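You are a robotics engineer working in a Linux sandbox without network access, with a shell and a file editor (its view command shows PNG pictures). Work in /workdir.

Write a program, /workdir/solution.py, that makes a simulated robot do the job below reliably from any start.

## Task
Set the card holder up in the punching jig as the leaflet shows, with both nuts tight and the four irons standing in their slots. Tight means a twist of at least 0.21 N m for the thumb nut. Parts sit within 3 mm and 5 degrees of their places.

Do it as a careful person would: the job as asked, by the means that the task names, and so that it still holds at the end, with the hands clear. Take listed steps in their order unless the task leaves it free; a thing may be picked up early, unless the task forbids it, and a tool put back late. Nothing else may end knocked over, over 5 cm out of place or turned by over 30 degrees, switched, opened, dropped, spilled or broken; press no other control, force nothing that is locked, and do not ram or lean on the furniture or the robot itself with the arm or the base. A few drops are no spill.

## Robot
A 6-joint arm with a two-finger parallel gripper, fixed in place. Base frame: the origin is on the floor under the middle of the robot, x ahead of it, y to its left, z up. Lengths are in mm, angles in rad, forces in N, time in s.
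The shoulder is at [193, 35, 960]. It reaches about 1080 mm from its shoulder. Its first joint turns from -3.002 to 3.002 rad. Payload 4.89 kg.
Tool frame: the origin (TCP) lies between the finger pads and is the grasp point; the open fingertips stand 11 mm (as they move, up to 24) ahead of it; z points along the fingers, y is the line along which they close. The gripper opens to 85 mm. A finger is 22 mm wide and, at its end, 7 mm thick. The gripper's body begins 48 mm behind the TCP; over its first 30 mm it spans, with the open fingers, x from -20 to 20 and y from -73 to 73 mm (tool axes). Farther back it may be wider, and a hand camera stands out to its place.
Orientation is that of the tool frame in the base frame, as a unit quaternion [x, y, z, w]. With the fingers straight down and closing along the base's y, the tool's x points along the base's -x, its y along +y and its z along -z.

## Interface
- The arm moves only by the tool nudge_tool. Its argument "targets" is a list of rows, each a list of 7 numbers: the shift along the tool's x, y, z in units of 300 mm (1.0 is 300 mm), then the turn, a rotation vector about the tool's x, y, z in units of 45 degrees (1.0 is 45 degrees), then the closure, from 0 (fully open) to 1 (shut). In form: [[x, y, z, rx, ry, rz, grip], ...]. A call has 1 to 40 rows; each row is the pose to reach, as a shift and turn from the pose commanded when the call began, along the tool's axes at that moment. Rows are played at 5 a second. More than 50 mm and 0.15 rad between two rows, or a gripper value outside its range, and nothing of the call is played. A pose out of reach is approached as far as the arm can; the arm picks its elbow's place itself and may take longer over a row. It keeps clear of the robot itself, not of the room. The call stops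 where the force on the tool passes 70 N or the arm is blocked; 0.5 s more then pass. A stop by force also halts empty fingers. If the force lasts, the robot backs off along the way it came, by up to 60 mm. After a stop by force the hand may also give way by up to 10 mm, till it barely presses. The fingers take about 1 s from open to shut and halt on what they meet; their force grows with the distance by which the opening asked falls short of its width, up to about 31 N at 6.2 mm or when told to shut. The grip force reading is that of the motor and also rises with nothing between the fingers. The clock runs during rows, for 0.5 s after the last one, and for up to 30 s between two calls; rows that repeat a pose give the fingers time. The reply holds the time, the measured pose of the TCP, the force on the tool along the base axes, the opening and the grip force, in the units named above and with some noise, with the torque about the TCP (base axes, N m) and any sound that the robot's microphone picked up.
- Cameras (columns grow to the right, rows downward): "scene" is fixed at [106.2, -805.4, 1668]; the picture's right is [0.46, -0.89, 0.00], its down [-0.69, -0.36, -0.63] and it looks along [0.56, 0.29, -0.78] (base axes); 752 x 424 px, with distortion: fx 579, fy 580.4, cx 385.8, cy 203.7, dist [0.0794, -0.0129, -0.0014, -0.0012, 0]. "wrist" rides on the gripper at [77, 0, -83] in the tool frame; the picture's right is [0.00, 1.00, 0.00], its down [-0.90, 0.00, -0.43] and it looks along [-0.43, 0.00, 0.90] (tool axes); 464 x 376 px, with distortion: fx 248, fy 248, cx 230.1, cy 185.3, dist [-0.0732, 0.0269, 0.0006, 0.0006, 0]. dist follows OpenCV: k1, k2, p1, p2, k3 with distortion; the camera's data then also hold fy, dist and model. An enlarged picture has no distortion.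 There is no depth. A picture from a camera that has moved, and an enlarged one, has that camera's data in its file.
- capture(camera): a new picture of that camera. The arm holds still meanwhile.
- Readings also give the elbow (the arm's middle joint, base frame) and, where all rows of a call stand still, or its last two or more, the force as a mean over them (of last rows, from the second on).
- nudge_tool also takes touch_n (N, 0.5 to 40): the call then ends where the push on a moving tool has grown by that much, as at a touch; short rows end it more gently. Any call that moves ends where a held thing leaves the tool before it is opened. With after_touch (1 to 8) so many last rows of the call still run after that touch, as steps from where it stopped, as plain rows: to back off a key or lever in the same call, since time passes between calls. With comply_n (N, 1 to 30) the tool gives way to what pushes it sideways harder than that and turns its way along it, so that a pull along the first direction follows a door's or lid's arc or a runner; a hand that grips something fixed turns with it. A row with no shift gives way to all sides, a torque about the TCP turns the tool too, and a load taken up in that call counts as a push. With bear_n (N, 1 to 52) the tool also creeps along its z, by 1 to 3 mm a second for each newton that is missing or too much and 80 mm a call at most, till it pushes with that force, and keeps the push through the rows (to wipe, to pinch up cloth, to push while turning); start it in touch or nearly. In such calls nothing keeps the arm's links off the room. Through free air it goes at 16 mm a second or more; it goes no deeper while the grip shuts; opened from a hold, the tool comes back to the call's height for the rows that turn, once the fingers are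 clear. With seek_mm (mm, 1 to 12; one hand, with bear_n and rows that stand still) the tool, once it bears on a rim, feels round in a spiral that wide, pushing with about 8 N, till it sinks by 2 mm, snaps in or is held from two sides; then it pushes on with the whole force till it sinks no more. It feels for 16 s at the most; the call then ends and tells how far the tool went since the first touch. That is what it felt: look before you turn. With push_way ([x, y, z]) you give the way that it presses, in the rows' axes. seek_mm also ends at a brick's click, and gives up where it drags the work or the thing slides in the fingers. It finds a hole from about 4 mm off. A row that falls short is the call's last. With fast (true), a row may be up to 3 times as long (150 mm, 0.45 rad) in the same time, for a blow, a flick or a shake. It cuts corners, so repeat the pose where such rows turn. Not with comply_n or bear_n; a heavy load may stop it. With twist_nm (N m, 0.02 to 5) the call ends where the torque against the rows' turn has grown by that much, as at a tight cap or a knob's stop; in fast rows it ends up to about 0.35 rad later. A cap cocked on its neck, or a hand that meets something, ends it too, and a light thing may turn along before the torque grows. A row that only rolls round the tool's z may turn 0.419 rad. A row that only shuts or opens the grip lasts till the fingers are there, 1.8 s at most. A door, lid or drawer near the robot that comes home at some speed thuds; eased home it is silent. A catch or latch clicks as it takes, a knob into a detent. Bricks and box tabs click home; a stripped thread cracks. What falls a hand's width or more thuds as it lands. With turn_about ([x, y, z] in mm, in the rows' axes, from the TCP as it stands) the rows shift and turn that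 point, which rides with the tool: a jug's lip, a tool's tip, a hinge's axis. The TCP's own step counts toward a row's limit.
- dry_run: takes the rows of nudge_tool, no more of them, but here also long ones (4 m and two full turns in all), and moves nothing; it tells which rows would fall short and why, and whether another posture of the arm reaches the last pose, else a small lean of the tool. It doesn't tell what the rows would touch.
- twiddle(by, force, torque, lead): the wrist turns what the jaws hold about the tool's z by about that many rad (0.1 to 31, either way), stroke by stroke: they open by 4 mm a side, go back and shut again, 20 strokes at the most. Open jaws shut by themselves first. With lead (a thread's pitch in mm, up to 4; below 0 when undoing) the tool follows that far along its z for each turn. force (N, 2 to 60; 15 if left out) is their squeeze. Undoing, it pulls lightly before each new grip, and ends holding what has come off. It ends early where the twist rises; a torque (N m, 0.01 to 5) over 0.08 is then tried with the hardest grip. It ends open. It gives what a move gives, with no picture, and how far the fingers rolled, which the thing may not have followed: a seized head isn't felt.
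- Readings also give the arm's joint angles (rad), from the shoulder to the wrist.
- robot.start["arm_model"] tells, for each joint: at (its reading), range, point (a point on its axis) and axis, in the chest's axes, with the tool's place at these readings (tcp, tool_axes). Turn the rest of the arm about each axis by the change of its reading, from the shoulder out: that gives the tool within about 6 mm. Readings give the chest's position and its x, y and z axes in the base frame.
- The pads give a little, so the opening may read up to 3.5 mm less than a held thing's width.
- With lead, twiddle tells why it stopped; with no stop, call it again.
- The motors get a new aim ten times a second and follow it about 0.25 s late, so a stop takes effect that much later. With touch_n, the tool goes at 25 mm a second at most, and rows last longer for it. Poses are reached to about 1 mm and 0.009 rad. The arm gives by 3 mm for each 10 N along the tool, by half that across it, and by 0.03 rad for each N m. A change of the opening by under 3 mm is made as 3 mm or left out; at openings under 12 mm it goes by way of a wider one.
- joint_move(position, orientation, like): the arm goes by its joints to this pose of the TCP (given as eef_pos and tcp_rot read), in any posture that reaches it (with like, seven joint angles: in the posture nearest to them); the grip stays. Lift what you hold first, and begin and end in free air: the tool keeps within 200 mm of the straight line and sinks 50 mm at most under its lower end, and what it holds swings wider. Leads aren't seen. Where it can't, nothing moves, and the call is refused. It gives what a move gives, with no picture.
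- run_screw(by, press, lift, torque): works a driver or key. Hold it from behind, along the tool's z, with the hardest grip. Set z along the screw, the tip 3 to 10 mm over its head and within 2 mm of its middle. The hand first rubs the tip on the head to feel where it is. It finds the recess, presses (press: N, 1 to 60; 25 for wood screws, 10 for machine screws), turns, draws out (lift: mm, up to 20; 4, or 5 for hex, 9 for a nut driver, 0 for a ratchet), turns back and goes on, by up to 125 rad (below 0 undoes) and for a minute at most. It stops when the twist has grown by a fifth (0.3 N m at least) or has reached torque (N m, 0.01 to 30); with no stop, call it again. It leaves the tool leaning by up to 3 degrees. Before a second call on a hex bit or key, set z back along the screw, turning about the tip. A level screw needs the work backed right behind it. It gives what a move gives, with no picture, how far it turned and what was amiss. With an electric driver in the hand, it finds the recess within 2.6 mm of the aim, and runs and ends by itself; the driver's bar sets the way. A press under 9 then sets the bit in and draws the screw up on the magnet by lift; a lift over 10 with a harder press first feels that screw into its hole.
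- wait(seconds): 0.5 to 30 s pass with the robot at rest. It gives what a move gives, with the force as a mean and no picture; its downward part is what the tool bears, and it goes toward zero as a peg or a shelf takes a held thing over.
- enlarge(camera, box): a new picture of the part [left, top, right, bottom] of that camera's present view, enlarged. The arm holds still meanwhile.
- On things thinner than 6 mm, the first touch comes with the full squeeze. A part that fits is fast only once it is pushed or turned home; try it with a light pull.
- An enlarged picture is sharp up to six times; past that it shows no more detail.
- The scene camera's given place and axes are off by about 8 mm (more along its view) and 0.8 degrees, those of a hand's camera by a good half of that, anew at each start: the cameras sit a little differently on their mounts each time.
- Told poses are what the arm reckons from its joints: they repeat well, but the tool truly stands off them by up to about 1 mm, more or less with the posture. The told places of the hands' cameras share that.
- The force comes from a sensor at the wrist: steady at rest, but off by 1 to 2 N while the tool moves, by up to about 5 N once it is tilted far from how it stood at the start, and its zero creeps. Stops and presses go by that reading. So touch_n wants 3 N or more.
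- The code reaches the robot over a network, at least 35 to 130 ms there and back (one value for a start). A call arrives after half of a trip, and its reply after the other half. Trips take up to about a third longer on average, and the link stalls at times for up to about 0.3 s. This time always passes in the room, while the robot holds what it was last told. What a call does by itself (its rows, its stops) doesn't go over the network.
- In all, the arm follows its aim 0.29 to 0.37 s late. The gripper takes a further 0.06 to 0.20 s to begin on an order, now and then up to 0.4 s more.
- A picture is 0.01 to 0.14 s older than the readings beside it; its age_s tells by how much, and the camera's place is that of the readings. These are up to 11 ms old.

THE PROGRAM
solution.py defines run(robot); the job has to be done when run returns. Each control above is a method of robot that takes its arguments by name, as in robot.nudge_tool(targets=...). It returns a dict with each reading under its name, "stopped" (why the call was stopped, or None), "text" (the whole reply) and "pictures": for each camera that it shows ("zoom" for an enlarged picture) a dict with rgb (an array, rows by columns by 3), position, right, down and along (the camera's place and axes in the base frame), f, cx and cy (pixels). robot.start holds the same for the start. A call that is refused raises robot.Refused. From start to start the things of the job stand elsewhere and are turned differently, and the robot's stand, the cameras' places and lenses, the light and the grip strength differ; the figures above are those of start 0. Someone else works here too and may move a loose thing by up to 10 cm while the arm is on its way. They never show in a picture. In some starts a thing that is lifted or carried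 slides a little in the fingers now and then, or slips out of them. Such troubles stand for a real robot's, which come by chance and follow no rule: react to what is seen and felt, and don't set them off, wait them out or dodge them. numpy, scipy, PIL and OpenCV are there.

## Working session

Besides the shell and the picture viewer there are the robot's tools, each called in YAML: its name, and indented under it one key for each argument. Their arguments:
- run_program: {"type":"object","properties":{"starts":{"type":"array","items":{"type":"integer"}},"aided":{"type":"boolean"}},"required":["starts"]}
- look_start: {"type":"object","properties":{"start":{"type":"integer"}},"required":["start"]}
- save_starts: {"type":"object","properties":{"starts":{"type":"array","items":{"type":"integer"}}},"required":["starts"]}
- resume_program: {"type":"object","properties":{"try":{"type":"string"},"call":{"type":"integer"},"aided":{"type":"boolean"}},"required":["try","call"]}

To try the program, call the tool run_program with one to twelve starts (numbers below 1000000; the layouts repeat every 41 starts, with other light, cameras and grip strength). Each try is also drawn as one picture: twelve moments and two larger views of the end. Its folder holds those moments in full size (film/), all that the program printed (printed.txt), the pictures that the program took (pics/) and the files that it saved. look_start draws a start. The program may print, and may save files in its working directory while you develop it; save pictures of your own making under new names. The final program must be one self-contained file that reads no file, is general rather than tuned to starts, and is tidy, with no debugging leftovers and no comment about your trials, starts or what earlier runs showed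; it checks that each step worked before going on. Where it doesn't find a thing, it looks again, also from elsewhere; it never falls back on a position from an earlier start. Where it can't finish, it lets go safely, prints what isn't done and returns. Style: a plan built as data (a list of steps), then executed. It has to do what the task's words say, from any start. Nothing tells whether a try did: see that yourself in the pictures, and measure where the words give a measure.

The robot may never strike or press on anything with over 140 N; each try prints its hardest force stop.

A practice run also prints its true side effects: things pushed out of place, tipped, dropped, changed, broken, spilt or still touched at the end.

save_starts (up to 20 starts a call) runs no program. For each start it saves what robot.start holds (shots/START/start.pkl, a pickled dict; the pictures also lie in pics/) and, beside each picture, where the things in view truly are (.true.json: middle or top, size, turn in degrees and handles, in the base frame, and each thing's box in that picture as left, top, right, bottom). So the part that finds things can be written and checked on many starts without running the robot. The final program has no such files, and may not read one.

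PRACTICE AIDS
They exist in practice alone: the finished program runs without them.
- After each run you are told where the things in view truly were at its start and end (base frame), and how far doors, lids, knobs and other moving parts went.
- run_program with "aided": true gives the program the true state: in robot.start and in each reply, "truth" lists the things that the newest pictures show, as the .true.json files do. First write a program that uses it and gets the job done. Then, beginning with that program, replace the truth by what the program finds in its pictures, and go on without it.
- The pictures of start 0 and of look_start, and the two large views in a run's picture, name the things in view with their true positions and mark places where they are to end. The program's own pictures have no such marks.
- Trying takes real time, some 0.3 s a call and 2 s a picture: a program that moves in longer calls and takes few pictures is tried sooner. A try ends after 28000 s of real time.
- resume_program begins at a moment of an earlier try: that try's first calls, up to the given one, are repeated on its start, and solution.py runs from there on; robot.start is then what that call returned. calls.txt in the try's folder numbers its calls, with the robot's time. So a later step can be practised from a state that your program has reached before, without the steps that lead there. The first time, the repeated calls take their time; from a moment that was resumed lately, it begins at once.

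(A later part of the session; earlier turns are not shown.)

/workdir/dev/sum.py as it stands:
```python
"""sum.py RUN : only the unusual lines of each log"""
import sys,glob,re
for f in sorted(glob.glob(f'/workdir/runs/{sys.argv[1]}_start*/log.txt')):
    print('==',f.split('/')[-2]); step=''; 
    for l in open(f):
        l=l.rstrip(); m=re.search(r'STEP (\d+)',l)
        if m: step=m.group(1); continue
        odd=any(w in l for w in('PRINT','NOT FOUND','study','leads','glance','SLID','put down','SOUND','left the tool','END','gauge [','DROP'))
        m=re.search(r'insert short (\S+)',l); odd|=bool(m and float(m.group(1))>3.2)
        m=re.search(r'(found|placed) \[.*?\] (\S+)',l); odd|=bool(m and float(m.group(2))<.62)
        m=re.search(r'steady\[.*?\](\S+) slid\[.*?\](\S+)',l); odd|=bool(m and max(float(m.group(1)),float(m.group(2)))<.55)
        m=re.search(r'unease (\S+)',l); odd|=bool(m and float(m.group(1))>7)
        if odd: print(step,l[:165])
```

```bash
cd /workdir && python3 dev/sum.py 060 2>&1 | sed -n '/060_start356/,$p' | cut -c1-190; ls runs/060_start356 runs/060_start356/film
```

```text
== 060_start356
3  85  143s DROP at row 6
4  93  157s    STOP nudge_tool INJECTED: the held thing left the tool [641.5, -91.7, 830.4]
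4  93  157s PRINT lay the brown pocket panel: the arm stopped: INJECTED: the held thing left the tool
4 101  168s  study [645.2 -92.0 764.7 y-100.0 t0.0] -> OK [644.2 -88.9 764.2 y-98.2 t1.4] margin 0.40 T[-0.2 -0.1  0.8] y0 t0
7 163  271s  glance iron tray 0.55 [-3.6 0.4 0.0 y0.1 t0.0]
7 185  305s DROP at row 23
8 188  308s  glance iron tray 0.74 [-4.2 0.0 0.0 y0.1 t0.0]
8 201  328s    STOP nudge_tool INJECTED: the held thing left the tool [713.1, -349.4, 828.5]
8 201  328s PRINT lay the right fibre washer: the fibre washer has left the fingers
8 209  338s  study [711.8 -351.4 787.0 y79.5 t0.0] -> OK [711.7 -351.5 787.5 y76.4 t0.0] margin 0.40 T[ 0.3 -0.5 -0.5] y-3 t0
8 209  338s DROP at row 21
9 212  343s  glance iron tray 0.62 [-4.2 -0.1 0.0 y0.1 t0.0]
9 222  361s    STOP nudge_tool INJECTED: the held thing left the tool [604.2, -331.5, 860.9]
9 222  361s    SOUND heard: thud, thud
9 222  361s PRINT start the left thumb nut: the arm stopped: INJECTED: the held thing left the tool
9 223  363s    SOUND heard: thud
9 230  371s  study [604.5 -331.5 826.3 y79.5 t0.0] -> no [604.8 -338.9 776.8 y88.6 t8.6] margin -0.35 T[  55.4 -337.4    9. ] y2 t0
9 236  374s  leads
9 242  379s  leads
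9 248  384s  leads
9 254  390s  leads
9 260  394s  leads
9 266  400s  leads
9 273  410s  study [657.2 -615.9 785.7 y-89.2 t0.0] -> no [642.9 -638.3 822.1 y-97.5 t12.1] margin -0.45 T[ 18.1 -37.4 -36.5] y8 t0
9 273  410s PRINT start the left thumb nut: the thumb nut is not to be found
9 281  421s  study [604.5 -331.5 826.3 y79.5 t0.0] -> no [605.6 -340.1 775.2 y88.3 t2.8] margin -0.34 T[  51.9 -336.3   10.8] y3 t0
9 286  423s  leads
9 292  427s  leads
9 298  432s  leads
9 304  438s  leads
9 310  442s  leads
9 316  448s  leads
9 323  459s  study [657.2 -615.9 785.7 y-89.2 t0.0] -> no [654.9 -634.6 819.2 y-89.2 t1.9] margin -0.45 T[  2.9 -41.9 -33.2] y0 t0
9 323  459s PRINT start the left thumb nut: the thumb nut is not to be found
9 330  468s  study [604.5 -331.5 826.3 y79.5 t0.0] -> no [604.9 -338.7 777.3 y75.2 t5.2] margin -0.36 T[  54.2 -337.4    8.6] y16 t0
9 335  470s  leads
9 341  475s  leads
9 347  480s  leads 636,-311,t180
9 353  487s  study [635.8 -310.9 757.5 y180.0 t180.0] -> no [633.0 -301.5 764.3 y-175.0 t160.7] margin -0.34 T[  30.1 -375.1   -9. ] y86 t0
9 359  492s  leads
9 365  497s  leads
9 371  502s  leads
9 378  513s  study [657.2 -615.9 785.7 y-89.2 t0.0] -> no [643.3 -639.3 820.9 y-97.8 t7.8] margin -0.41 T[ 16.7 -37.  -35. ] y9 t0
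9 378  513s  grasp unease 99.6 lean 1.05 wrist -0.7
9 378  513s  grasp unease 49.9 lean 0.60 wrist 1.2
9 383  536s PRINT start the left thumb nut: the fingers met something on their way down
9 391  547s  study [633.0 -301.5 764.3 y-175.0 t160.7] -> no [631.9 -300.8 771.1 y-165.3 t153.7] margin -0.29 T[  32.8 -374.5  -15. ] y76 t0
9 397  554s  study [604.5 -331.5 826.3 y79.5 t0.0] -> no [604.9 -339.7 778.5 y75.1 t2.9] margin -0.35 T[  53.8 -337.     7.5] y16 t0
9 403  557s  leads
9 409  561s  leads
9 415  566s  leads
9 421  571s  leads
9 426  575s  leads
9 432  581s  leads
9 439  591s  study [656.8 -619.2 785.5 y-89.2 t0.0] -> no [642.9 -639.3 821.8 y-92.9 t12.3] margin -0.43 T[ 17.3 -35.3 -36.1] y4 t0
9 439  591s PRINT start the left thumb nut: the thumb nut is not to be found
9 447  602s  study [633.0 -301.5 764.3 y-175.0 t160.7] -> no [635.9 -304.3 752.5 y177.5 t161.6] margin -0.31 T[  27.  -373.     2.8] y-86 t0
9 452  607s  study [604.5 -331.5 826.3 y79.5 t0.0] -> no [604.7 -339.0 779.3 y88.5 t8.5] margin -0.28 T[  55.5 -337.5    6.5] y2 t0
9 458  610s  leads
9 464  615s  leads
9 470  620s  leads
9 475  624s  leads
9 481  629s  leads
9 487  635s  leads
9 494  645s  study [656.8 -619.2 785.5 y-89.2 t0.0] -> no [640.9 -640.9 823.4 y-80.2 t12.8] margin -0.40 T[ 20.4 -35.  -37.8] y-9 t0
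9 494  645s PRINT start the left thumb nut: the thumb nut is not to be found
9 502  655s  study [633.0 -301.5 764.3 y-175.0 t160.7] -> no [632.6 -300.7 771.4 y-163.6 t151.8] margin -0.33 T[  32.4 -374.3  -15.1] y75 t0
9 508  662s  study [604.5 -331.5 826.3 y79.5 t0.0] -> no [605.0 -339.5 778.3 y75.2 t4.5] margin -0.31 T[  54.  -336.9    7.6] y16 t0
9 514  665s  leads
9 520  670s  leads
9 526  675s  leads
9 532  680s  leads
9 538  685s  leads
9 544  690s  leads
9 551  701s  study [656.8 -619.2 785.5 y-89.2 t0.0] -> no [660.8 -642.4 810.6 y-89.5 t7.9] margin -0.44 T[ -1.5 -36.3 -24.8] y0 t0
9 551  701s  grasp unease 38.6 lean 0.08 wrist 0.0
9 554  706s  NOT FOUND [605.0 -339.5 778.3 y75.2 t4.5] 0.20 T[  54.  -336.9    7.6] y16 t0
9 560  712s  study [605.0 -339.5 778.3 y75.2 t4.5] -> no [604.5 -338.2 782.1 y66.3 t2.0] margin -0.31 T[  54.  -338.9    3.9] y25 t0
9 565  717s  study [604.5 -331.5 826.3 y79.5 t0.0] -> no [605.0 -339.4 778.6 y75.1 t3.9] margin -0.34 T[  53.7 -336.8    7.3] y16 t0
9 571  721s  leads
9 577  725s  leads
9 583  730s  leads
9 589  736s  leads
9 595  740s  leads
9 601  746s  leads
9 608  757s  study [656.8 -619.2 785.5 y-89.2 t0.0] -> no [641.1 -640.3 823.2 y-79.9 t9.4] margin -0.43 T[ 18.6 -34.9 -37.4] y-9 t0
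9 608  757s PRINT start the left thumb nut: the thumb nut is not to be found
9 616  767s  study [605.0 -339.5 778.3 y75.2 t4.5] -> no [605.0 -339.5 778.8 y66.2 t2.3] margin -0.32 T[  53.  -336.9    7.2] y25 t0
9 621  772s  study [604.5 -331.5 826.3 y79.5 t0.0] -> no [604.8 -339.5 778.2 y75.3 t6.4] margin -0.32 T[  54.7 -336.6    7.7] y16 t0
9 627  776s  leads
9 633  780s  leads
9 639  785s  leads
9 645  791s  leads
9 651  796s  leads
9 656  800s  leads
9 663  812s  study [656.8 -619.2 785.5 y-89.2 t0.0] -> no [640.9 -641.6 822.4 y-84.9 t12.8] margin -0.42 T[ 20.5 -35.2 -36.8] y-4 t0
9 663  812s PRINT start the left thumb nut: the thumb nut is not to be found
9 671  823s  study [605.0 -339.5 778.3 y75.2 t4.5] -> no [604.6 -338.1 782.6 y66.3 t2.1] margin -0.33 T[  53.9 -339.2    3.3] y25 t0
9 677  829s  study [604.5 -331.5 826.3 y79.5 t0.0] -> no [605.7 -340.0 777.2 y75.0 t6.9] margin -0.33 T[  52.2 -335.2    8.7] y16 t0
9 683  833s  leads
9 689  837s  leads
9 695  842s  leads
9 701  847s  leads
9 707  852s  leads
9 713  858s  leads
9 720  868s  study [656.8 -619.2 785.5 y-89.2 t0.0] -> no [640.5 -640.9 824.5 y-85.1 t7.6] margin -0.42 T[ 18.9 -37.6 -38.7] y-4 t0
9 720  868s  grasp unease 37.1 lean 0.12 wrist -0.7
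9 724  875s  NOT FOUND [605.7 -340.0 777.2 y75.0 t6.9] 0.19 T[  52.2 -335.2    8.7] y16 t0
9 730  882s  study [605.7 -340.0 777.2 y75.0 t6.9] -> no [604.4 -337.3 784.9 y83.9 t0.0] margin -0.34 T[  53.6 -339.7    1.1] y7 t0
9 736  888s  study [604.5 -331.5 826.3 y79.5 t0.0] -> no [605.4 -339.8 777.2 y75.2 t8.8] margin -0.30 T[  53.8 -335.2    8.6] y16 t0
9 742  892s  leads
9 747  895s  leads
9 753  900s  leads
9 759  905s  leads
9 765  910s  leads
9 771  916s  leads
9 778  926s  study [656.8 -619.2 785.5 y-89.2 t0.0] -> no [660.4 -642.0 811.0 y-89.5 t9.0] margin -0.45 T[ -1.1 -37.  -25.2] y1 t0
9 778  926s PRINT start the left thumb nut: the thumb nut is not to be found
9 786  936s  study [605.7 -340.0 777.2 y75.0 t6.9] -> no [608.9 -340.7 777.3 y82.0 t19.4] margin -0.32 T[  46.  -332.2    7.9] y9 t0
9 792  943s  study [604.5 -331.5 826.3 y79.5 t0.0] -> no [605.0 -339.5 778.0 y75.3 t6.7] margin -0.30 T[  54.3 -336.3    7.9] y16 t0
9 798  946s  leads
9 804  951s  leads
9 810  956s  leads
9 816  961s  leads
9 822  966s  leads 676,-373,t73
9 828  974s  study [690.7 -373.5 774.0 y178.8 t73.3] -> no [688.4 -360.5 790.2 y177.1 t79.4] margin -0.33 T[ -15.2 -317.6  -17.3] y-86 t0
9 834  980s  leads
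9 841  990s  study [656.8 -619.2 785.5 y-89.2 t0.0] -> no [643.2 -640.0 820.1 y-88.8 t11.3] margin -0.43 T[ 15.9 -34.1 -34.4] y-0 t0
9 841  990s PRINT start the left thumb nut: the thumb nut is not to be found
9 849 1000s  study [605.7 -340.0 777.2 y75.0 t6.9] -> no [609.0 -340.0 777.2 y80.4 t27.0] margin -0.31 T[  45.8 -330.7    7.1] y11 t0
9 854 1006s  study [604.5 -331.5 826.3 y79.5 t0.0] -> no [605.1 -339.4 779.5 y75.1 t0.0] margin -0.30 T[  52.9 -337.6    6.5] y16 t0
9 860 1009s  leads
9 866 1014s  leads
9 872 1019s  leads 637,-313,t180
9 878 1026s  study [637.3 -312.8 757.5 y180.0 t180.0] -> no [632.6 -302.1 765.7 y-173.6 t163.2] margin -0.34 T[  29.9 -374.4  -10.5] y85 t0
9 884 1031s  leads
9 890 1036s  leads
9 896 1041s  leads
9 903 1052s  study [656.8 -619.2 785.5 y-89.2 t0.0] -> no [658.5 -639.6 815.8 y-90.3 t15.6] margin -0.44 T[  2.4 -40.3 -30.3] y1 t0
9 903 1052s  grasp unease 38.0 lean 0.00 wrist -1.0
9 907 1058s  NOT FOUND [605.1 -339.4 779.5 y75.1 t0.0] 0.14 T[  52.9 -337.6    6.5] y16 t0
9 913 1065s  study [605.1 -339.4 779.5 y75.1 t0.0] -> no [604.8 -338.2 782.3 y66.3 t0.1] margin -0.30 T[  53.2 -338.7    3.7] y25 t0
9 918 1071s  study [604.5 -331.5 826.3 y79.5 t0.0] -> no [605.4 -339.8 776.8 y75.3 t7.0] margin -0.35 T[  53.9 -335.7    9.1] y16 t0
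9 924 1074s  leads
9 930 1078s  leads
9 936 1083s  leads
9 942 1089s  leads
9 948 1094s  leads 675,-373,t73
9 954 1102s  study [690.1 -373.8 774.0 y178.8 t73.3] -> no [688.0 -360.4 790.7 y177.0 t78.8] margin -0.33 T[ -14.9 -317.6  -17.6] y-86 t0
9 959 1106s  leads
9 966 1116s  study [656.8 -619.2 785.5 y-89.2 t0.0] -> no [641.8 -638.1 824.9 y-80.3 t5.7] margin -0.44 T[ 17.4 -37.9 -39. ] y-9 t0
9 966 1116s PRINT start the left thumb nut: the thumb nut is not to be found
9 974 1126s  study [605.1 -339.4 779.5 y75.1 t0.0] -> no [604.8 -338.4 782.2 y66.3 t0.6] margin -0.31 T[  53.4 -338.7    3.8] y25 t0
9 980 1133s  study [604.5 -331.5 826.3 y79.5 t0.0] -> no [605.6 -340.0 776.2 y75.2 t8.0] margin -0.32 T[  53.3 -335.     9.6] y16 t0
9 986 1137s  leads
9 992 1141s  leads
9 998 1146s  leads
9 1004 1151s  leads
9 1010 1156s  leads
9 1016 1162s  leads
9 1023 1172s  study [656.8 -619.2 785.5 y-89.2 t0.0] -> no [660.0 -639.6 813.6 y-89.2 t11.3] margin -0.46 T[  1.  -37.3 -27.9] y0 t0
9 1023 1172s PRINT start the left thumb nut: the thumb nut is not to be found
9 1025 1176s PRINT FAILED STEP
10 1030 1182s PRINT run down the left thumb nut: the nut is not on its stud
10 1035 1188s PRINT run down the left thumb nut: the nut is not on its stud
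10 1040 1194s PRINT run down the left thumb nut: the nut is not on its stud
10 1045 1199s PRINT run down the left thumb nut: the nut is not on its stud
10 1050 1204s PRINT run down the left thumb nut: the nut is not on its stud
10 1055 1210s PRINT run down the left thumb nut: the nut is not on its stud
10 1060 1216s PRINT run down the left thumb nut: the nut is not on its stud
10 1065 1221s PRINT run down the left thumb nut: the nut is not on its stud
10 1070 1227s PRINT run down the left thumb nut: the nut is not on its stud
10 1075 1233s PRINT run down the left thumb nut: the nut is not on its stud
10 1080 1238s PRINT run down the left thumb nut: the nut is not on its stud
10 1085 1244s PRINT run down the left thumb nut: the nut is not on its stud
10 1087 1247s PRINT FAILED STEP
11 1091 1254s  glance iron tray 0.74 [-3.9 -0.2 0.0 y0.1 t0.0]
13 1134 1432s PRINT screw home the left thumb nut: the nut is not on its stud
13 1139 1438s PRINT screw home the left thumb nut: the nut is not on its stud
13 1144 1444s PRINT screw home the left thumb nut: the nut is not on its stud
13 1149 1449s PRINT screw home the left thumb nut: the nut is not on its stud
13 1154 1455s PRINT screw home the left thumb nut: the nut is not on its stud
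13 1159 1460s PRINT screw home the left thumb nut: the nut is not on its stud
13 1164 1466s PRINT screw home the left thumb nut: the nut is not on its stud
13 1169 1472s PRINT screw home the left thumb nut: the nut is not on its stud
13 1174 1477s PRINT screw home the left thumb nut: the nut is not on its stud
13 1179 1483s PRINT screw home the left thumb nut: the nut is not on its stud
13 1184 1488s PRINT screw home the left thumb nut: the nut is not on its stud
13 1189 1494s PRINT screw home the left thumb nut: the nut is not on its stud
13 1191 1497s PRINT FAILED STEP
15 1239 1587s PRINT tighten the left thumb nut: the nut is not on its stud
15 1244 1592s PRINT tighten the left thumb nut: the nut is not on its stud
15 1249 1598s PRINT tighten the left thumb nut: the nut is not on its stud
15 1254 1604s PRINT tighten the left thumb nut: the nut is not on its stud
15 1259 1609s PRINT tighten the left thumb nut: the nut is not on its stud
15 1264 1615s PRINT tighten the left thumb nut: the nut is not on its stud
15 1269 1620s PRINT tighten the left thumb nut: the nut is not on its stud
15 1274 1626s PRINT tighten the left thumb nut: the nut is not on its stud
15 1279 1632s PRINT tighten the left thumb nut: the nut is not on its stud
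15 1284 1637s PRINT tighten the left thumb nut: the nut is not on its stud
15 1289 1643s PRINT tighten the left thumb nut: the nut is not on its stud
15 1294 1648s PRINT tighten the left thumb nut: the nut is not on its stud
15 1296 1652s PRINT FAILED STEP
17 1311 1679s PRINT retighten the left thumb nut: the nut is not on its stud
17 1316 1685s PRINT retighten the left thumb nut: the nut is not on its stud
17 1321 1690s PRINT retighten the left thumb nut: the nut is not on its stud
17 1326 1696s PRINT retighten the left thumb nut: the nut is not on its stud
17 1331 1701s PRINT retighten the left thumb nut: the nut is not on its stud
17 1336 1707s PRINT retighten the left thumb nut: the nut is not on its stud
17 1341 1713s PRINT retighten the left thumb nut: the nut is not on its stud
17 1346 1718s PRINT retighten the left thumb nut: the nut is not on its stud
17 1351 1724s PRINT retighten the left thumb nut: the nut is not on its stud
17 1356 1729s PRINT retighten the left thumb nut: the nut is not on its stud
17 1361 1735s PRINT retighten the left thumb nut: the nut is not on its stud
17 1366 1740s PRINT retighten the left thumb nut: the nut is not on its stud
17 1368 1744s PRINT FAILED STEP
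19 1388 1771s  gauge [-0.5 0.1 0.0 y-0.2 t0.0] -> [1.3 -0.4 0.0 y0.3 t0.0] jig [-1.5 0.4 0.0 y-0.2 t0.0] 0.56 0.75 T[ 0.4 -0.2  0.5] y-1 t0 T[ 0.2  0.4 -1.5] y-1 t1
21 1442 1859s DROP at row 22
22 1453 1881s    STOP nudge_tool INJECTED: the held thing left the tool [640.0, -352.4, 934.2]
22 1453 1881s PRINT stand the left wide stitching iron: the arm stopped: INJECTED: the held thing left the tool
22 1467 1899s  study [616.3 -345.6 892.9 y-9.7 t0.4] -> OK [626.2 -354.0 857.2 y-10.1 t11.7] margin 0.10 T[ -4.8 -24.3  -5.3] y2 t44
22 1467 1899s  study [639.4 -352.2 882.5 y-10.6 t0.0] -> OK [626.2 -354.0 857.2 y-10.1 t11.7] margin 0.10 T[ -4.8 -24.3  -5.3] y2 t44
22 1470 1904s  NOT FOUND [642.3 -355.5 857.5 y-9.6 t0.0] 0.68 T[-10.3 -23.5  -4.5] y2 t44
22 1473 1907s  NOT FOUND [651.0 -356.3 857.4 y-10.2 t0.0] 0.68 T[-19.  -22.7  -4.4] y2 t44
22 1480 1918s PRINT stand the left wide stitching iron: the fingers missed the wide stitching iron
22 1488 1928s  study [653.6 -356.3 857.2 y-10.8 t0.0] -> no [636.7 -350.3 886.6 y-10.5 t0.2] margin -0.28 T[ -4.5 -28.7 -33.6] y3 t44
22 1500 1943s  study [617.6 -346.0 893.6 y-10.1 t0.7] -> OK [626.5 -354.3 857.8 y-10.0 t10.4] margin 0.14 T[ -4.  -24.4  -5.6] y2 t44
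22 1500 1943s  study [639.4 -352.2 882.5 y-10.6 t0.0] -> OK [626.5 -354.3 857.8 y-10.0 t10.4] margin 0.14 T[ -4.  -24.4  -5.6] y2 t44
22 1503 1948s  NOT FOUND [643.0 -355.7 857.9 y-10.5 t0.0] 0.68 T[-11.  -23.3  -4.9] y2 t44
22 1506 1951s  NOT FOUND [651.4 -356.4 857.8 y-10.2 t0.0] 0.68 T[-19.4 -22.6  -4.8] y2 t44
22 1513 1962s PRINT stand the left wide stitching iron: the fingers missed the wide stitching iron
22 1521 1972s  study [654.0 -355.4 857.7 y-10.7 t0.0] -> no [633.9 -349.8 856.5 y-12.1 t0.3] margin -0.26 T[ -2.  -29.5  -3.5] y4 t44
22 1533 1987s  study [630.1 -348.5 884.4 y-12.1 t5.4] -> OK [627.3 -355.0 858.9 y-10.8 t9.2] margin 0.21 T[ -3.7 -24.8  -6.6] y3 t44
22 1533 1987s  study [639.4 -352.2 882.5 y-10.6 t0.0] -> OK [627.3 -355.0 858.9 y-10.8 t9.2] margin 0.21 T[ -3.7 -24.8  -6.6] y3 t44
22 1536 1992s  NOT FOUND [642.9 -356.1 859.0 y-10.8 t0.0] 0.68 T[-10.9 -22.9  -6. ] y3 t44
22 1543 2004s PRINT stand the left wide stitching iron: the fingers missed the wide stitching iron
22 1558 2023s  study [616.0 -344.5 888.2 y-12.5 t3.3] -> OK [626.0 -354.0 857.1 y-10.1 t11.0] margin 0.15 T[ -4.1 -24.5  -5. ] y2 t44
22 1558 2023s  study [637.9 -353.4 859.1 y-13.3 t0.0] -> OK [626.0 -354.0 857.1 y-10.1 t11.0] margin 0.15 T[ -4.1 -24.5  -5. ] y2 t44
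22 1561 2028s  NOT FOUND [642.8 -354.6 857.4 y-8.1 t0.0] 0.73 T[-10.8 -24.4  -4.4] y0 t44
22 1564 2031s  NOT FOUND [651.0 -356.5 857.7 y-10.9 t0.0] 0.79 T[-19.  -22.5  -4.7] y3 t44
22 1571 2042s PRINT stand the left wide stitching iron: the fingers missed the wide stitching iron
22 1579 2052s  study [653.3 -356.4 857.6 y-10.8 t0.0] -> no [635.7 -351.0 871.0 y-17.7 t3.3] margin -0.27 T[ -1.8 -30.4 -18.1] y10 t44
22 1591 2067s  study [618.5 -346.6 892.0 y-10.1 t2.8] -> OK [626.1 -354.4 859.0 y-11.2 t9.9] margin 0.04 T[ -2.9 -22.3  -6.8] y3 t44
22 1591 2067s  study [639.4 -352.2 882.5 y-10.6 t0.0] -> OK [626.1 -354.4 859.0 y-11.2 t9.9] margin 0.04 T[ -2.9 -22.3  -6.8] y3 t44
22 1594 2072s  NOT FOUND [642.8 -354.5 859.0 y-11.0 t0.0] 0.68 T[-10.8 -24.5  -6. ] y3 t44
22 1601 2084s PRINT stand the left wide stitching iron: the fingers missed the wide stitching iron
22 1609 2094s  study [651.2 -355.5 858.8 y-10.3 t0.0] -> no [635.6 -350.0 887.6 y-10.1 t0.2] margin -0.28 T[ -3.5 -29.  -34.6] y2 t44
22 1620 2108s  study [617.9 -346.5 892.9 y-10.4 t0.1] -> OK [626.3 -354.1 858.2 y-10.3 t11.7] margin 0.10 T[ -5.  -24.6  -6.3] y2 t44
22 1620 2108s  study [639.4 -352.2 882.5 y-10.6 t0.0] -> OK [626.3 -354.1 858.2 y-10.3 t11.7] margin 0.10 T[ -5.  -24.6  -6.3] y2 t44
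22 1622 2112s  NOT FOUND [641.9 -355.6 858.6 y-10.4 t0.0] 0.68 T[ -9.9 -23.4  -5.6] y2 t44
22 1625 2115s  NOT FOUND [627.5 -350.8 858.5 y-11.4 t0.0] 0.73 T[  4.5 -28.2  -5.5] y3 t44
22 1632 2126s PRINT stand the left wide stitching iron: the fingers missed the wide stitching iron
22 1647 2146s  study [610.5 -342.9 886.6 y-12.0 t5.6] -> OK [625.1 -353.6 856.6 y-9.8 t13.1] margin 0.07 T[ -4.9 -24.3  -5. ] y2 t44
22 1647 2146s  study [626.1 -349.7 858.3 y-10.9 t0.0] -> OK [625.1 -353.6 856.6 y-9.8 t13.1] margin 0.07 T[ -4.9 -24.3  -5. ] y2 t44
22 1650 2151s  NOT FOUND [642.7 -355.5 857.2 y-9.7 t0.0] 0.68 T[-10.7 -23.5  -4.2] y2 t44
22 1653 2154s  NOT FOUND [651.6 -356.2 857.1 y-10.7 t0.0] 0.74 T[-19.6 -22.8  -4.1] y3 t44
22 1660 2165s PRINT stand the left wide stitching iron: the fingers missed the wide stitching iron
22 1673 2182s  study [635.7 -350.4 874.1 y-11.1 t0.1] -> OK [628.7 -355.5 856.8 y-14.2 t9.2] margin 0.19 T[ -5.  -24.5  -4.5] y6 t44
22 1673 2182s  study [653.4 -356.1 857.0 y-10.5 t0.0] -> OK [628.7 -355.5 856.8 y-14.2 t9.2] margin 0.19 T[ -5.  -24.5  -4.5] y6 t44
22 1676 2187s  NOT FOUND [645.0 -354.2 857.0 y-10.6 t0.0] 0.68 T[-13.  -24.8  -4. ] y3 t44
22 1683 2198s PRINT stand the left wide stitching iron: the fingers missed the wide stitching iron
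22 1691 2208s  study [652.4 -355.8 856.9 y-10.9 t0.0] -> no [636.6 -350.5 884.6 y-11.4 t0.3] margin -0.34 T[ -4.4 -28.3 -31.6] y3 t44
22 1702 2222s  study [616.9 -344.7 895.9 y-11.1 t3.9] -> OK [625.9 -354.5 859.3 y-10.8 t12.2] margin 0.18 T[ -4.7 -27.1  -7.5] y3 t44
22 1702 2222s  study [639.4 -352.2 882.5 y-10.6 t0.0] -> OK [625.9 -354.5 859.3 y-10.8 t12.2] margin 0.18 T[ -4.7 -27.1  -7.5] y3 t44
22 1705 2227s  NOT FOUND [641.7 -356.0 859.6 y-9.8 t0.0] 0.65 T[ -9.7 -23.   -6.6] y2 t44
22 1707 2229s  NOT FOUND [650.3 -356.1 859.6 y-10.7 t0.0] 0.68 T[-18.3 -22.9  -6.6] y3 t44
22 1713 2239s PRINT stand the left wide stitching iron: the fingers missed the wide stitching iron
22 1721 2249s  study [652.8 -356.2 859.5 y-10.1 t0.0] -> no [635.8 -350.1 888.0 y-10.2 t0.1] margin -0.27 T[ -3.7 -28.9 -35. ] y2 t44
22 1732 2263s  study [618.0 -346.3 892.9 y-9.9 t1.9] -> OK [625.9 -354.2 858.8 y-10.4 t11.3] margin 0.16 T[ -4.1 -24.3  -6.8] y2 t44
22 1732 2263s  study [639.4 -352.2 882.5 y-10.6 t0.0] -> OK [625.9 -354.2 858.8 y-10.4 t11.3] margin 0.16 T[ -4.1 -24.3  -6.8] y2 t44
22 1734 2267s  NOT FOUND [641.4 -355.5 859.1 y-11.0 t0.0] 0.68 T[ -9.4 -23.5  -6.1] y3 t44
22 1737 2270s  NOT FOUND [650.5 -355.9 859.0 y-10.3 t0.0] 0.68 T[-18.5 -23.1  -6. ] y2 t44
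22 1744 2281s PRINT stand the left wide stitching iron: the fingers missed the wide stitching iron
22 1757 2298s  study [635.2 -350.1 875.4 y-13.4 t0.3] -> OK [628.5 -355.0 855.7 y-15.0 t9.6] margin 0.10 T[ -5.3 -24.9  -3.5] y7 t44
22 1757 2298s  study [653.1 -356.3 858.8 y-11.0 t0.0] -> OK [628.5 -355.0 855.7 y-15.0 t9.6] margin 0.10 T[ -5.3 -24.9  -3.5] y7 t44
22 1759 2302s  NOT FOUND [646.0 -354.0 855.9 y-11.3 t0.0] 0.68 T[-14.  -25.   -2.9] y3 t44
22 1762 2305s  NOT FOUND [655.3 -356.2 855.7 y-10.1 t0.0] 0.68 T[-23.3 -22.8  -2.7] y2 t44
22 1769 2316s PRINT stand the left wide stitching iron: the fingers missed the wide stitching iron
22 1771 2319s PRINT FAILED STEP
23 1800 2368s END real 2099s
runs/060_start356:
calls.txt
film
film.png
log.txt
pics
printed.txt
solution.py
state0.pkl
state1.pkl
state10.pkl
state11.pkl
state12.pkl
state13.pkl
state14.pkl
state15.pkl
state16.pkl
state17.pkl
state18.pkl
state19.pkl
state2.pkl
state20.pkl
state21.pkl
state22.pkl
state23.pkl
state3.pkl
state4.pkl
state5.pkl
state6.pkl
state7.pkl
state8.pkl
state9.pkl
truth.pkl

runs/060_start356/film:
00_0s.png
01_46s.png
02_124s.png
03_197s.png
04_311s.png
05_598s.png
06_736s.png
07_1006s.png
08_1242s.png
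09_1580s.png
10_2161s.png
11_2368s.png
```

```bash
cd /workdir && cat src/c_eye.py src/d_search.py; python3 -m pyflakes solution.py 2>&1 | head; grep -n "open(\|pickle\|truth\|import" solution.py; wc solution.py; cat dev/ends.py
```

```text
# ---------------------------------------------------------------- pictures


class View:
    """One picture, with the camera's place corrected by the error of its mount."""

    def __init__(self, picture, mount=np.zeros(6)):
        self.rgb = picture["rgb"].astype(np.float32)
        u, _, vt = np.linalg.svd(np.array([picture["right"], picture["down"], picture["along"]]).T)
        self.told = frame(picture["position"], u @ vt)
        self.focal = np.array([picture["f"], picture.get("fy", picture["f"])])
        self.centre = np.array([picture["cx"], picture["cy"]])
        self.dist = picture.get("dist", np.zeros(5))
        self.remount(mount)

    def remount(self, mount):
        self.camera = stepped(self.told, mount)
        self.eye = self.camera[:3, 3]

    def project(self, points):
        local = (np.asarray(points, float) - self.eye) @ self.camera[:3, :3]
        flat = local[..., :2] / np.maximum(local[..., 2:], 1.0)
        if np.any(self.dist):
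            square = np.minimum((flat ** 2).sum(-1, keepdims=True), 2.0)
            flat = flat * (1 + self.dist[0] * square + self.dist[1] * square ** 2)
        return flat * self.focal + self.centre

    def shows(self, pixels, margin=3):
        size = np.array(self.rgb.shape[1::-1])
        return ((pixels > margin) & (pixels < size - 1 - margin)).all(-1)

    def sample(self, pixels):
        pixels = pixels.astype(np.float32)
        return cv2.remap(self.rgb, pixels[..., 0], pixels[..., 1], cv2.INTER_LINEAR, borderMode=cv2.BORDER_REPLICATE)


def tones(rgb):
    """Log colours: steps in them do not depend on the exposure or the colour cast."""
    return np.log(rgb + 12.0)


@dataclass
class Outline:
    """Points on a part's edges, in its frame."""
    points: np.ndarray
    along: np.ndarray       # the edge's direction
    outward: np.ndarray     # away from the part
    wall: np.ndarray        # height of the wall below, whose foot is the edge seen from outside
    tints: np.ndarray = None    # mixes of log colours, one of which falls across the edge

    def hollow(self):
        return replace(self, outward=-self.outward)

    def tinted(self, *tints):
        return replace(self, tints=np.array(tints, float))

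    def seen(self, eye):
        """The edges of walls that face the eye move down to the wall's foot."""
        facing = ((eye - self.points) * self.outward).sum(1) > 0
        return replace(self, points=self.points - np.outer(facing * self.wall, UP))


class Solid:
    """A part made of convex pieces, each given by its corners. Marks are edges that show within
    its silhouette; below the cut it goes on, or is hidden."""

    def __init__(self, pieces, spacing, tints, marks=(), cut=-math.inf):
        self.pieces, self.spacing, self.tints, self.marks, self.cut = pieces, spacing, np.array(tints, float), marks, cut
        self.points, self.wall = np.concatenate(pieces), np.zeros(1)

    def seen(self, eye):
        """The silhouette from this place."""
        ahead = unit(self.points.mean(0) - eye)
        right = unit(np.cross(ahead, (0.36, 0.48, 0.8)))
        plane = np.linalg.norm(eye) * np.array([right, np.cross(right, ahead)]).T

        def flat(points):
            return (points - eye) @ plane / ((points - eye) @ ahead)[:, None]

        hulls = [piece[cv2.convexHull(flat(piece).astype(np.float32), returnPoints=False)[:, 0]] for piece in self.pieces]
        sides = [(corners, unit(np.roll(corners, -1, 0) - corners)[:, ::-1] * (1, -1)) for corners in map(flat, hulls)]
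        points, along = [], []
        for k, hull in enumerate(hulls):
            edges = np.roll(hull, -1, 0) - hull
            marks = np.r_[0, np.cumsum(np.linalg.norm(np.roll(sides[k][0], -1, 0) - sides[k][0], axis=1))]
            stops = np.arange(self.spacing / 2, marks[-1], self.spacing)
            edge = np.searchsorted(marks, stops) - 1
            spots = hull[edge] + edges[edge] * ((stops - marks[edge]) / np.diff(marks)[edge])[:, None]
            free = spots[:, 2] > self.cut
            for corners, normals in sides[:k] + sides[k + 1:]:
                free &= (flat(spots) @ normals.T - (corners * normals).sum(1)).max(1) > 0.1
            points.append(spots[free])
            along.append(unit(edges[edge][free]))
        points, along = np.concatenate(points), np.concatenate(along)
        silhouette = Outline(points, along, unit(np.cross(points - eye, along)), np.zeros(len(points)))
        return joined([silhouette, *self.marks]).tinted(*self.tints)


def slabs(*sections, at=(0, 0)):
    """The corners of level rectangles, each given by half its length and width, and its height."""
    return np.array([(at[0] + i * half_x, at[1] + j * half_y, z) for half_x, half_y, z in sections for i in (-1, 1) for j in (-1, 1)])


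def drum(radius, top, foot):
    return np.concatenate([ring(radius, 32, (0, 0, z)).points for z in (top, foot)])


def curve(points, wall=0.0, face=UP):
    """An edge through these points, running anticlockwise round a face."""
    points = np.asarray(points, float)
    along = unit(np.gradient(points, axis=0))
    return Outline(points, along, np.cross(along, face), np.full(len(points), float(wall)))


def line(a, b, spacing, margin=0.0, wall=0.0, face=UP):
    a, b = np.array(a, float), np.array(b, float)
    length = np.linalg.norm(b - a)
    shares = np.linspace(margin, length - margin, max(2, int((length - 2 * margin) / spacing) + 1)) / length
    return curve(a + shares[:, None] * (b - a), wall, face)


def joined(outlines):
    return Outline(*(np.concatenate([getattr(each, name) for each in outlines]) for name in ("points", "along", "outward", "wall")))


def box(half_x, half_y, spacing, margin, at=(0, 0, 0), wall=0.0):
    corners = np.array([(-half_x, -half_y, 0), (half_x, -half_y, 0), (half_x, half_y, 0), (-half_x, half_y, 0)]) + at
    return joined([line(corners[k - 1], corners[k], spacing, margin, wall) for k in range(4)])


def ring(radius, count, at=(0, 0, 0), wall=0.0, arc=2 * math.pi):
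    angles = math.pi + ((np.arange(count) + 0.5) / count - 0.5) * arc
    outward = np.c_[np.cos(angles), np.sin(angles), np.zeros(count)]
    return Outline(outward * radius + at, np.cross(UP, outward), outward, np.full(count, float(wall)))


def trace(view, outline, pose, reach):
    """Look for the edge within reach (mm) of each point. Returns the points, where in the picture
    their edges are, the edges' normals there, which were found, and the pixels to a mm."""
    outline = outline.seen(carry(np.linalg.inv(pose), view.eye))
    points = outline.points
    pixels = view.project(carry(pose, points))
    along = unit(view.project(carry(pose, points + 0.1 * outline.along)) - pixels)
    normals = along[:, ::-1] * (1, -1)
    normals *= np.sign(((view.project(carry(pose, points + 0.1 * outline.outward)) - pixels) * normals).sum(1))[:, None]
    scale = view.focal[0] / np.linalg.norm(pose[:3, 3] - view.eye)
    span = math.ceil(max(2.0, reach * scale))
    offsets = np.arange(-span - 3, span + 3.01, 0.5)
    across = pixels[:, None] + normals[:, None] * offsets[None, :, None]
    colours = sum(view.sample(across + k * along[:, None]) for k in (-2, -1, 0, 1, 2)) / 5
    slope = 2 * gaussian_filter1d(colours, 2.0, axis=1, order=1, mode="nearest")
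    fall = (-(slope / (colours + 12.0)) @ outline.tints.T).max(2)
    steep = np.linalg.norm(slope, axis=2)
    rows = np.arange(len(points))
    peak = (fall * np.exp(-0.5 * (offsets / span) ** 2))[:, 6:-6].argmax(1) + 6
    near = peak[:, None] + np.arange(-3, 4)
    best = near[rows, steep[rows[:, None], near].argmax(1)]
    before, top, after = (steep[rows, best + k] for k in (-1, 0, 1))
    found_at = offsets[best] + 0.5 * np.clip(0.5 * (before - after) / np.minimum(before - 2 * top + after, -1e-6), -1, 1)
    found = view.shows(pixels) & (fall[rows, peak] > 0.018) & (top > 1.5)
    return points, pixels + normals * found_at[:, None], normals, found, scale


def solve(misses, sigmas, start, softness):
    """Robust least squares; sigmas tell how far each unknown is likely to be from zero."""
    sigmas, values = np.asarray(sigmas, float), np.array(start, float)
    free = np.flatnonzero(sigmas)
    for _ in range(4):
        miss = misses(values)
        slopes = np.stack([(misses(values + 1e-3 * sigmas * (np.arange(len(sigmas)) == k)) - miss) / 1e-3 for k in free], 1)
        weights = 1 / (softness ** 2 + miss ** 2) / (1 + (miss / (3 * softness)) ** 2)
        normal = slopes.T @ (slopes * weights[:, None]) + np.eye(len(free))
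        values[free] -= sigmas[free] * np.linalg.solve(normal, slopes.T @ (weights * miss) + values[free] / sigmas[free])
    return values


def edge_misses(views, traces, pose):
    """How far (mm) the traced edges lie from where the pose puts them."""
    return np.concatenate([((view.project(carry(pose, points[found])) - edges[found]) * normals[found]).sum(1) / scale
                           for view, (points, edges, normals, found, scale) in zip(views, traces)])


def agreement(views, traces, pose):
    """The share of the outline that lies on edges, among the edges of the direction that fares worst."""
    within = max(0.35, 0.9 / min(scale for *_, scale in traces))
    ways = np.concatenate([normals[found] for _, _, normals, found, _ in traces])[np.abs(edge_misses(views, traces, pose)) < within]
    whole = np.concatenate([normals * np.where(view.shows(edges), 1.0, 0.4)[:, None]
                            for view, (_, edges, normals, *_) in zip(views, traces)])
    return float(np.linalg.eigvals(np.linalg.solve(whole.T @ whole + 1e-6 * np.eye(2), ways.T @ ways)).real.min())


def refine(views, shape, guess, sigmas, reach, about=None):
    """Fit a shape to the pictures, by shifts and turns in its own frame or in another.
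    Returns its pose and how well it agrees with them."""
    about, step = guess if about is None else about, np.zeros(6)

    def posed(step):
        return stepped(about, step) @ seen_from(about, guess)

    for span in [reach * 0.55 ** k for k in range(8) if reach * 0.55 ** k > 0.6] + [0.6, 0.6]:
        traces = [trace(view, shape, posed(step), span) for view in views]
        step = solve(lambda values: edge_misses(views, traces, posed(values)), sigmas, step, span / 4)
    return posed(step), agreement(views, traces, posed(step))


def calibrate(views, outline, guess):
    """Find the error of the hand camera's mount, and the pose of a level part that all the views show."""
    values = np.zeros(9)

    def posed(values):
        for view in views:
            view.remount(values[:6])
        return stepped(guess, np.r_[values[6:8], 0, 0, 0, values[8]])

    for span in (9, 6, 3.5, 2, 1, 0.7):
        traces = [trace(view, outline, posed(values), span) for view in views]
        values = solve(lambda values: edge_misses(views, traces, posed(values)), [4] * 3 + [0.01] * 3 + [10, 10, 0.05], values, span / 4)
    return values[:6], posed(values), agreement(views, traces, posed(values))


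def plan_view(view, centre, half, cell):
    """The picture as a map of the level plane through centre, and which of its cells the camera sees."""
    steps = np.arange(-half, half + 1) * cell
    pixels = view.project(np.stack([*np.meshgrid(steps, steps), np.zeros((len(steps),) * 2)], -1) + centre)
    blur = 0.4 * cell * view.focal[0] / np.linalg.norm(centre - view.eye)
    rgb = cv2.GaussianBlur(view.rgb, (0, 0), blur) if blur > 0.5 else view.rgb
    pixels = np.clip(pixels, -10, 10000).astype(np.float32)
    return cv2.remap(rgb, pixels[..., 0], pixels[..., 1], cv2.INTER_LINEAR, borderMode=cv2.BORDER_REPLICATE), view.shows(pixels)


def edge_maps(rgb, seen, tint, directions):
    """For each direction, how clearly the tint falls that way at or beside each cell."""
    feature = cv2.GaussianBlur((tones(rgb) @ tint).astype(np.float32), (0, 0), 0.8)
    fall = -np.stack(np.gradient(feature)[::-1], -1)
    size = np.linalg.norm(fall, axis=-1) + 1e-6
    clear = seen * size ** 2 / (size ** 2 + 0.05 ** 2)
    maps = []
    for angle in np.arange(directions) * 2 * math.pi / directions:
        agree = np.maximum(0, fall @ (math.cos(angle), math.sin(angle)) / size) ** 8
        maps.append(cv2.blur(cv2.dilate((clear * agree).astype(np.float32), np.ones((3, 3))), (2, 2)))
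    return np.array(maps)


def stencil(shape, pose, eye, centre, cell, directions):
    """Some points of the outline, cast from the eye on the map round centre: their cells and the directions that they face."""
    outline = shape.seen(carry(np.linalg.inv(pose), eye))
    picks = np.linspace(0, len(outline.points) - 1, min(len(outline.points), 64)).astype(int)

    def cast(points):
        rays = carry(pose, points[picks]) - eye
        return (eye - centre + rays * (centre[2] - eye[2]) / rays[:, 2:])[:, :2]

    points = cast(outline.points)
    ways = (cast(outline.points + 0.1 * outline.along) - points)[:, ::-1] * (1, -1)
    ways *= np.sign(((cast(outline.points + 0.1 * outline.outward) - points) * ways).sum(1))[:, None]
    bins = np.rint(np.arctan2(ways[:, 1], ways[:, 0]) / (2 * math.pi) * directions).astype(int) % directions
    return np.rint(np.clip(points / cell, -150, 150)).astype(int), bins


def search(views, shape, poses, radius, cell, count):
    """The likeliest among these poses, each moved level by up to radius. Returns them with their scores, from 0 to 1."""
    directions, inner = 24, math.ceil(radius / cell)
    centre = np.mean([middle_of(shape, pose) for pose in poses], axis=0) - shape.wall.mean() / 2 * UP
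    eyes = [view.eye if radius < 0.4 * np.linalg.norm(view.eye - centre) else centre + 1e4 * UP for view in views]
    stencils = [[stencil(shape, pose, eye, centre, cell, directions) for eye in eyes] for pose in poses]
    rim, side = max(np.abs(cells).max() for each in stencils for cells, _ in each) + 1, 2 * inner + 1
    maps = [np.max([edge_maps(rgb, seen, tint, directions) for tint in shape.tints], axis=0)
            for rgb, seen in (plan_view(view, centre, inner + rim, cell) for view in views)]
    best, which = np.zeros((side, side), np.float32), np.zeros((side, side), int)
    for index, each in enumerate(stencils):
        score = sum(sum(edges[k, y:y + side, x:x + side] for k, (x, y) in zip(bins, cells + rim)) / len(bins)
                    for edges, (cells, bins) in zip(maps, each)) / len(views)
        which[score > best] = index
        best = np.maximum(best, score)
    found = []
    for _ in range(count):
        row, column = np.unravel_index(best.argmax(), best.shape)
        shift = level((column - inner - 0.5) * cell, (row - inner - 0.5) * cell, 0)
        found.append((shift @ poses[which[row, column]], float(best[row, column])))
        cv2.circle(best, (int(column), int(row)), max(2, round(0.4 * rim)), 0, -1)
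    return found


def middle_of(shape, pose):
    return carry(pose, (shape.points.min(0) + shape.points.max(0)) / 2)


def size_of(shape):
    return float(np.linalg.norm(shape.points - middle_of(shape, np.eye(4)), axis=1).max())


def grain(shape):
    """The cell of a map and the step in yaw that suit a shape's size."""
    cell = float(np.clip(min(size_of(shape) / 25, np.ptp(shape.points[:, :2], axis=0).min() / 6), 0.7, 3.0))
    return cell, 1.5 * cell / size_of(shape)


def swung(shape, pose, swing):
    """The pose, turned by steps up to swing either way about the vertical through the shape's middle."""
    step, middle = grain(shape)[1], middle_of(shape, pose)
    count = round(swing / step)
    return [level(*middle, k * step) @ level(*-middle) @ pose for k in range(-count, count + 1)]


def locate(views, shape, guess, sigmas, radius, swing, about=None):
    """The best fit within radius and swing of the guess, and its agreement."""
    fits = [refine(views, shape, guess, sigmas, 3.0, about)]
    if fits[0][1] < 0.75:
        cell = grain(shape)[0]
        fits += [refine(views, shape, pose, sigmas, 2.5 * cell, about)
                 for pose, _ in search(views, shape, swung(shape, guess, swing), radius, cell, 3)]
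    return max(fits, key=lambda fit: fit[1])
python3.13: No module named pyflakes
6:import math
7:from contextlib import suppress
8:from dataclasses import dataclass, replace
9:from functools import lru_cache
10:from itertools import product
11:from operator import itemgetter
13:import cv2
14:import numpy as np
15:from scipy.ndimage import gaussian_filter1d
16:from scipy.spatial.distance import cdist
17:from scipy.spatial.transform import Rotation
 1628 10518 82483 solution.py
"""ends.py < rows: start; jig x y yaw; then name x y z yaw ..."""
import sys,math,numpy as np
S={'pad':[(0,0,769,0)],'back':[(0,0,775,0)],'pock':[(0,-14.4,777,0)],'plate':[(0,0,798,0)],'w':[(-54.55,-14,785,None),(54.55,-14,785,None)],
   'n':[(-45.5,19,828,90),(45.5,19,828,90)],'W':[(-16,-28,830,0),(16,-28,830,0)],'nut':[(-54.55,-14,803,None),(54.55,-14,803,None)]}
for l in sys.stdin:
    if not l.strip(): continue
    p=[q.split() for q in l.split(';')]; jx,jy,ja=map(float,p[1]); a=math.radians(ja); R=np.array([[math.cos(a),math.sin(a)],[-math.sin(a),math.cos(a)]]); out=[]
    for q in p[2:]:
        x,y,z,yaw=map(float,q[1:]); v=R@(x-jx,y-jy); s=min(S[q[0]],key=lambda s:np.hypot(*(v-s[:2]))); d=np.linalg.norm(np.r_[v-s[:2],z-s[2]]); per=360 if q[0] in('pock','plate') else 180
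        t=0 if s[3] is None else (yaw-ja-s[3]+per/2)%per-per/2
        out.append('%s %.1f%s'%(q[0],d,'/%d°'%t if abs(t)>1 else ''))
    print(p[0][0],' '.join(out))
```

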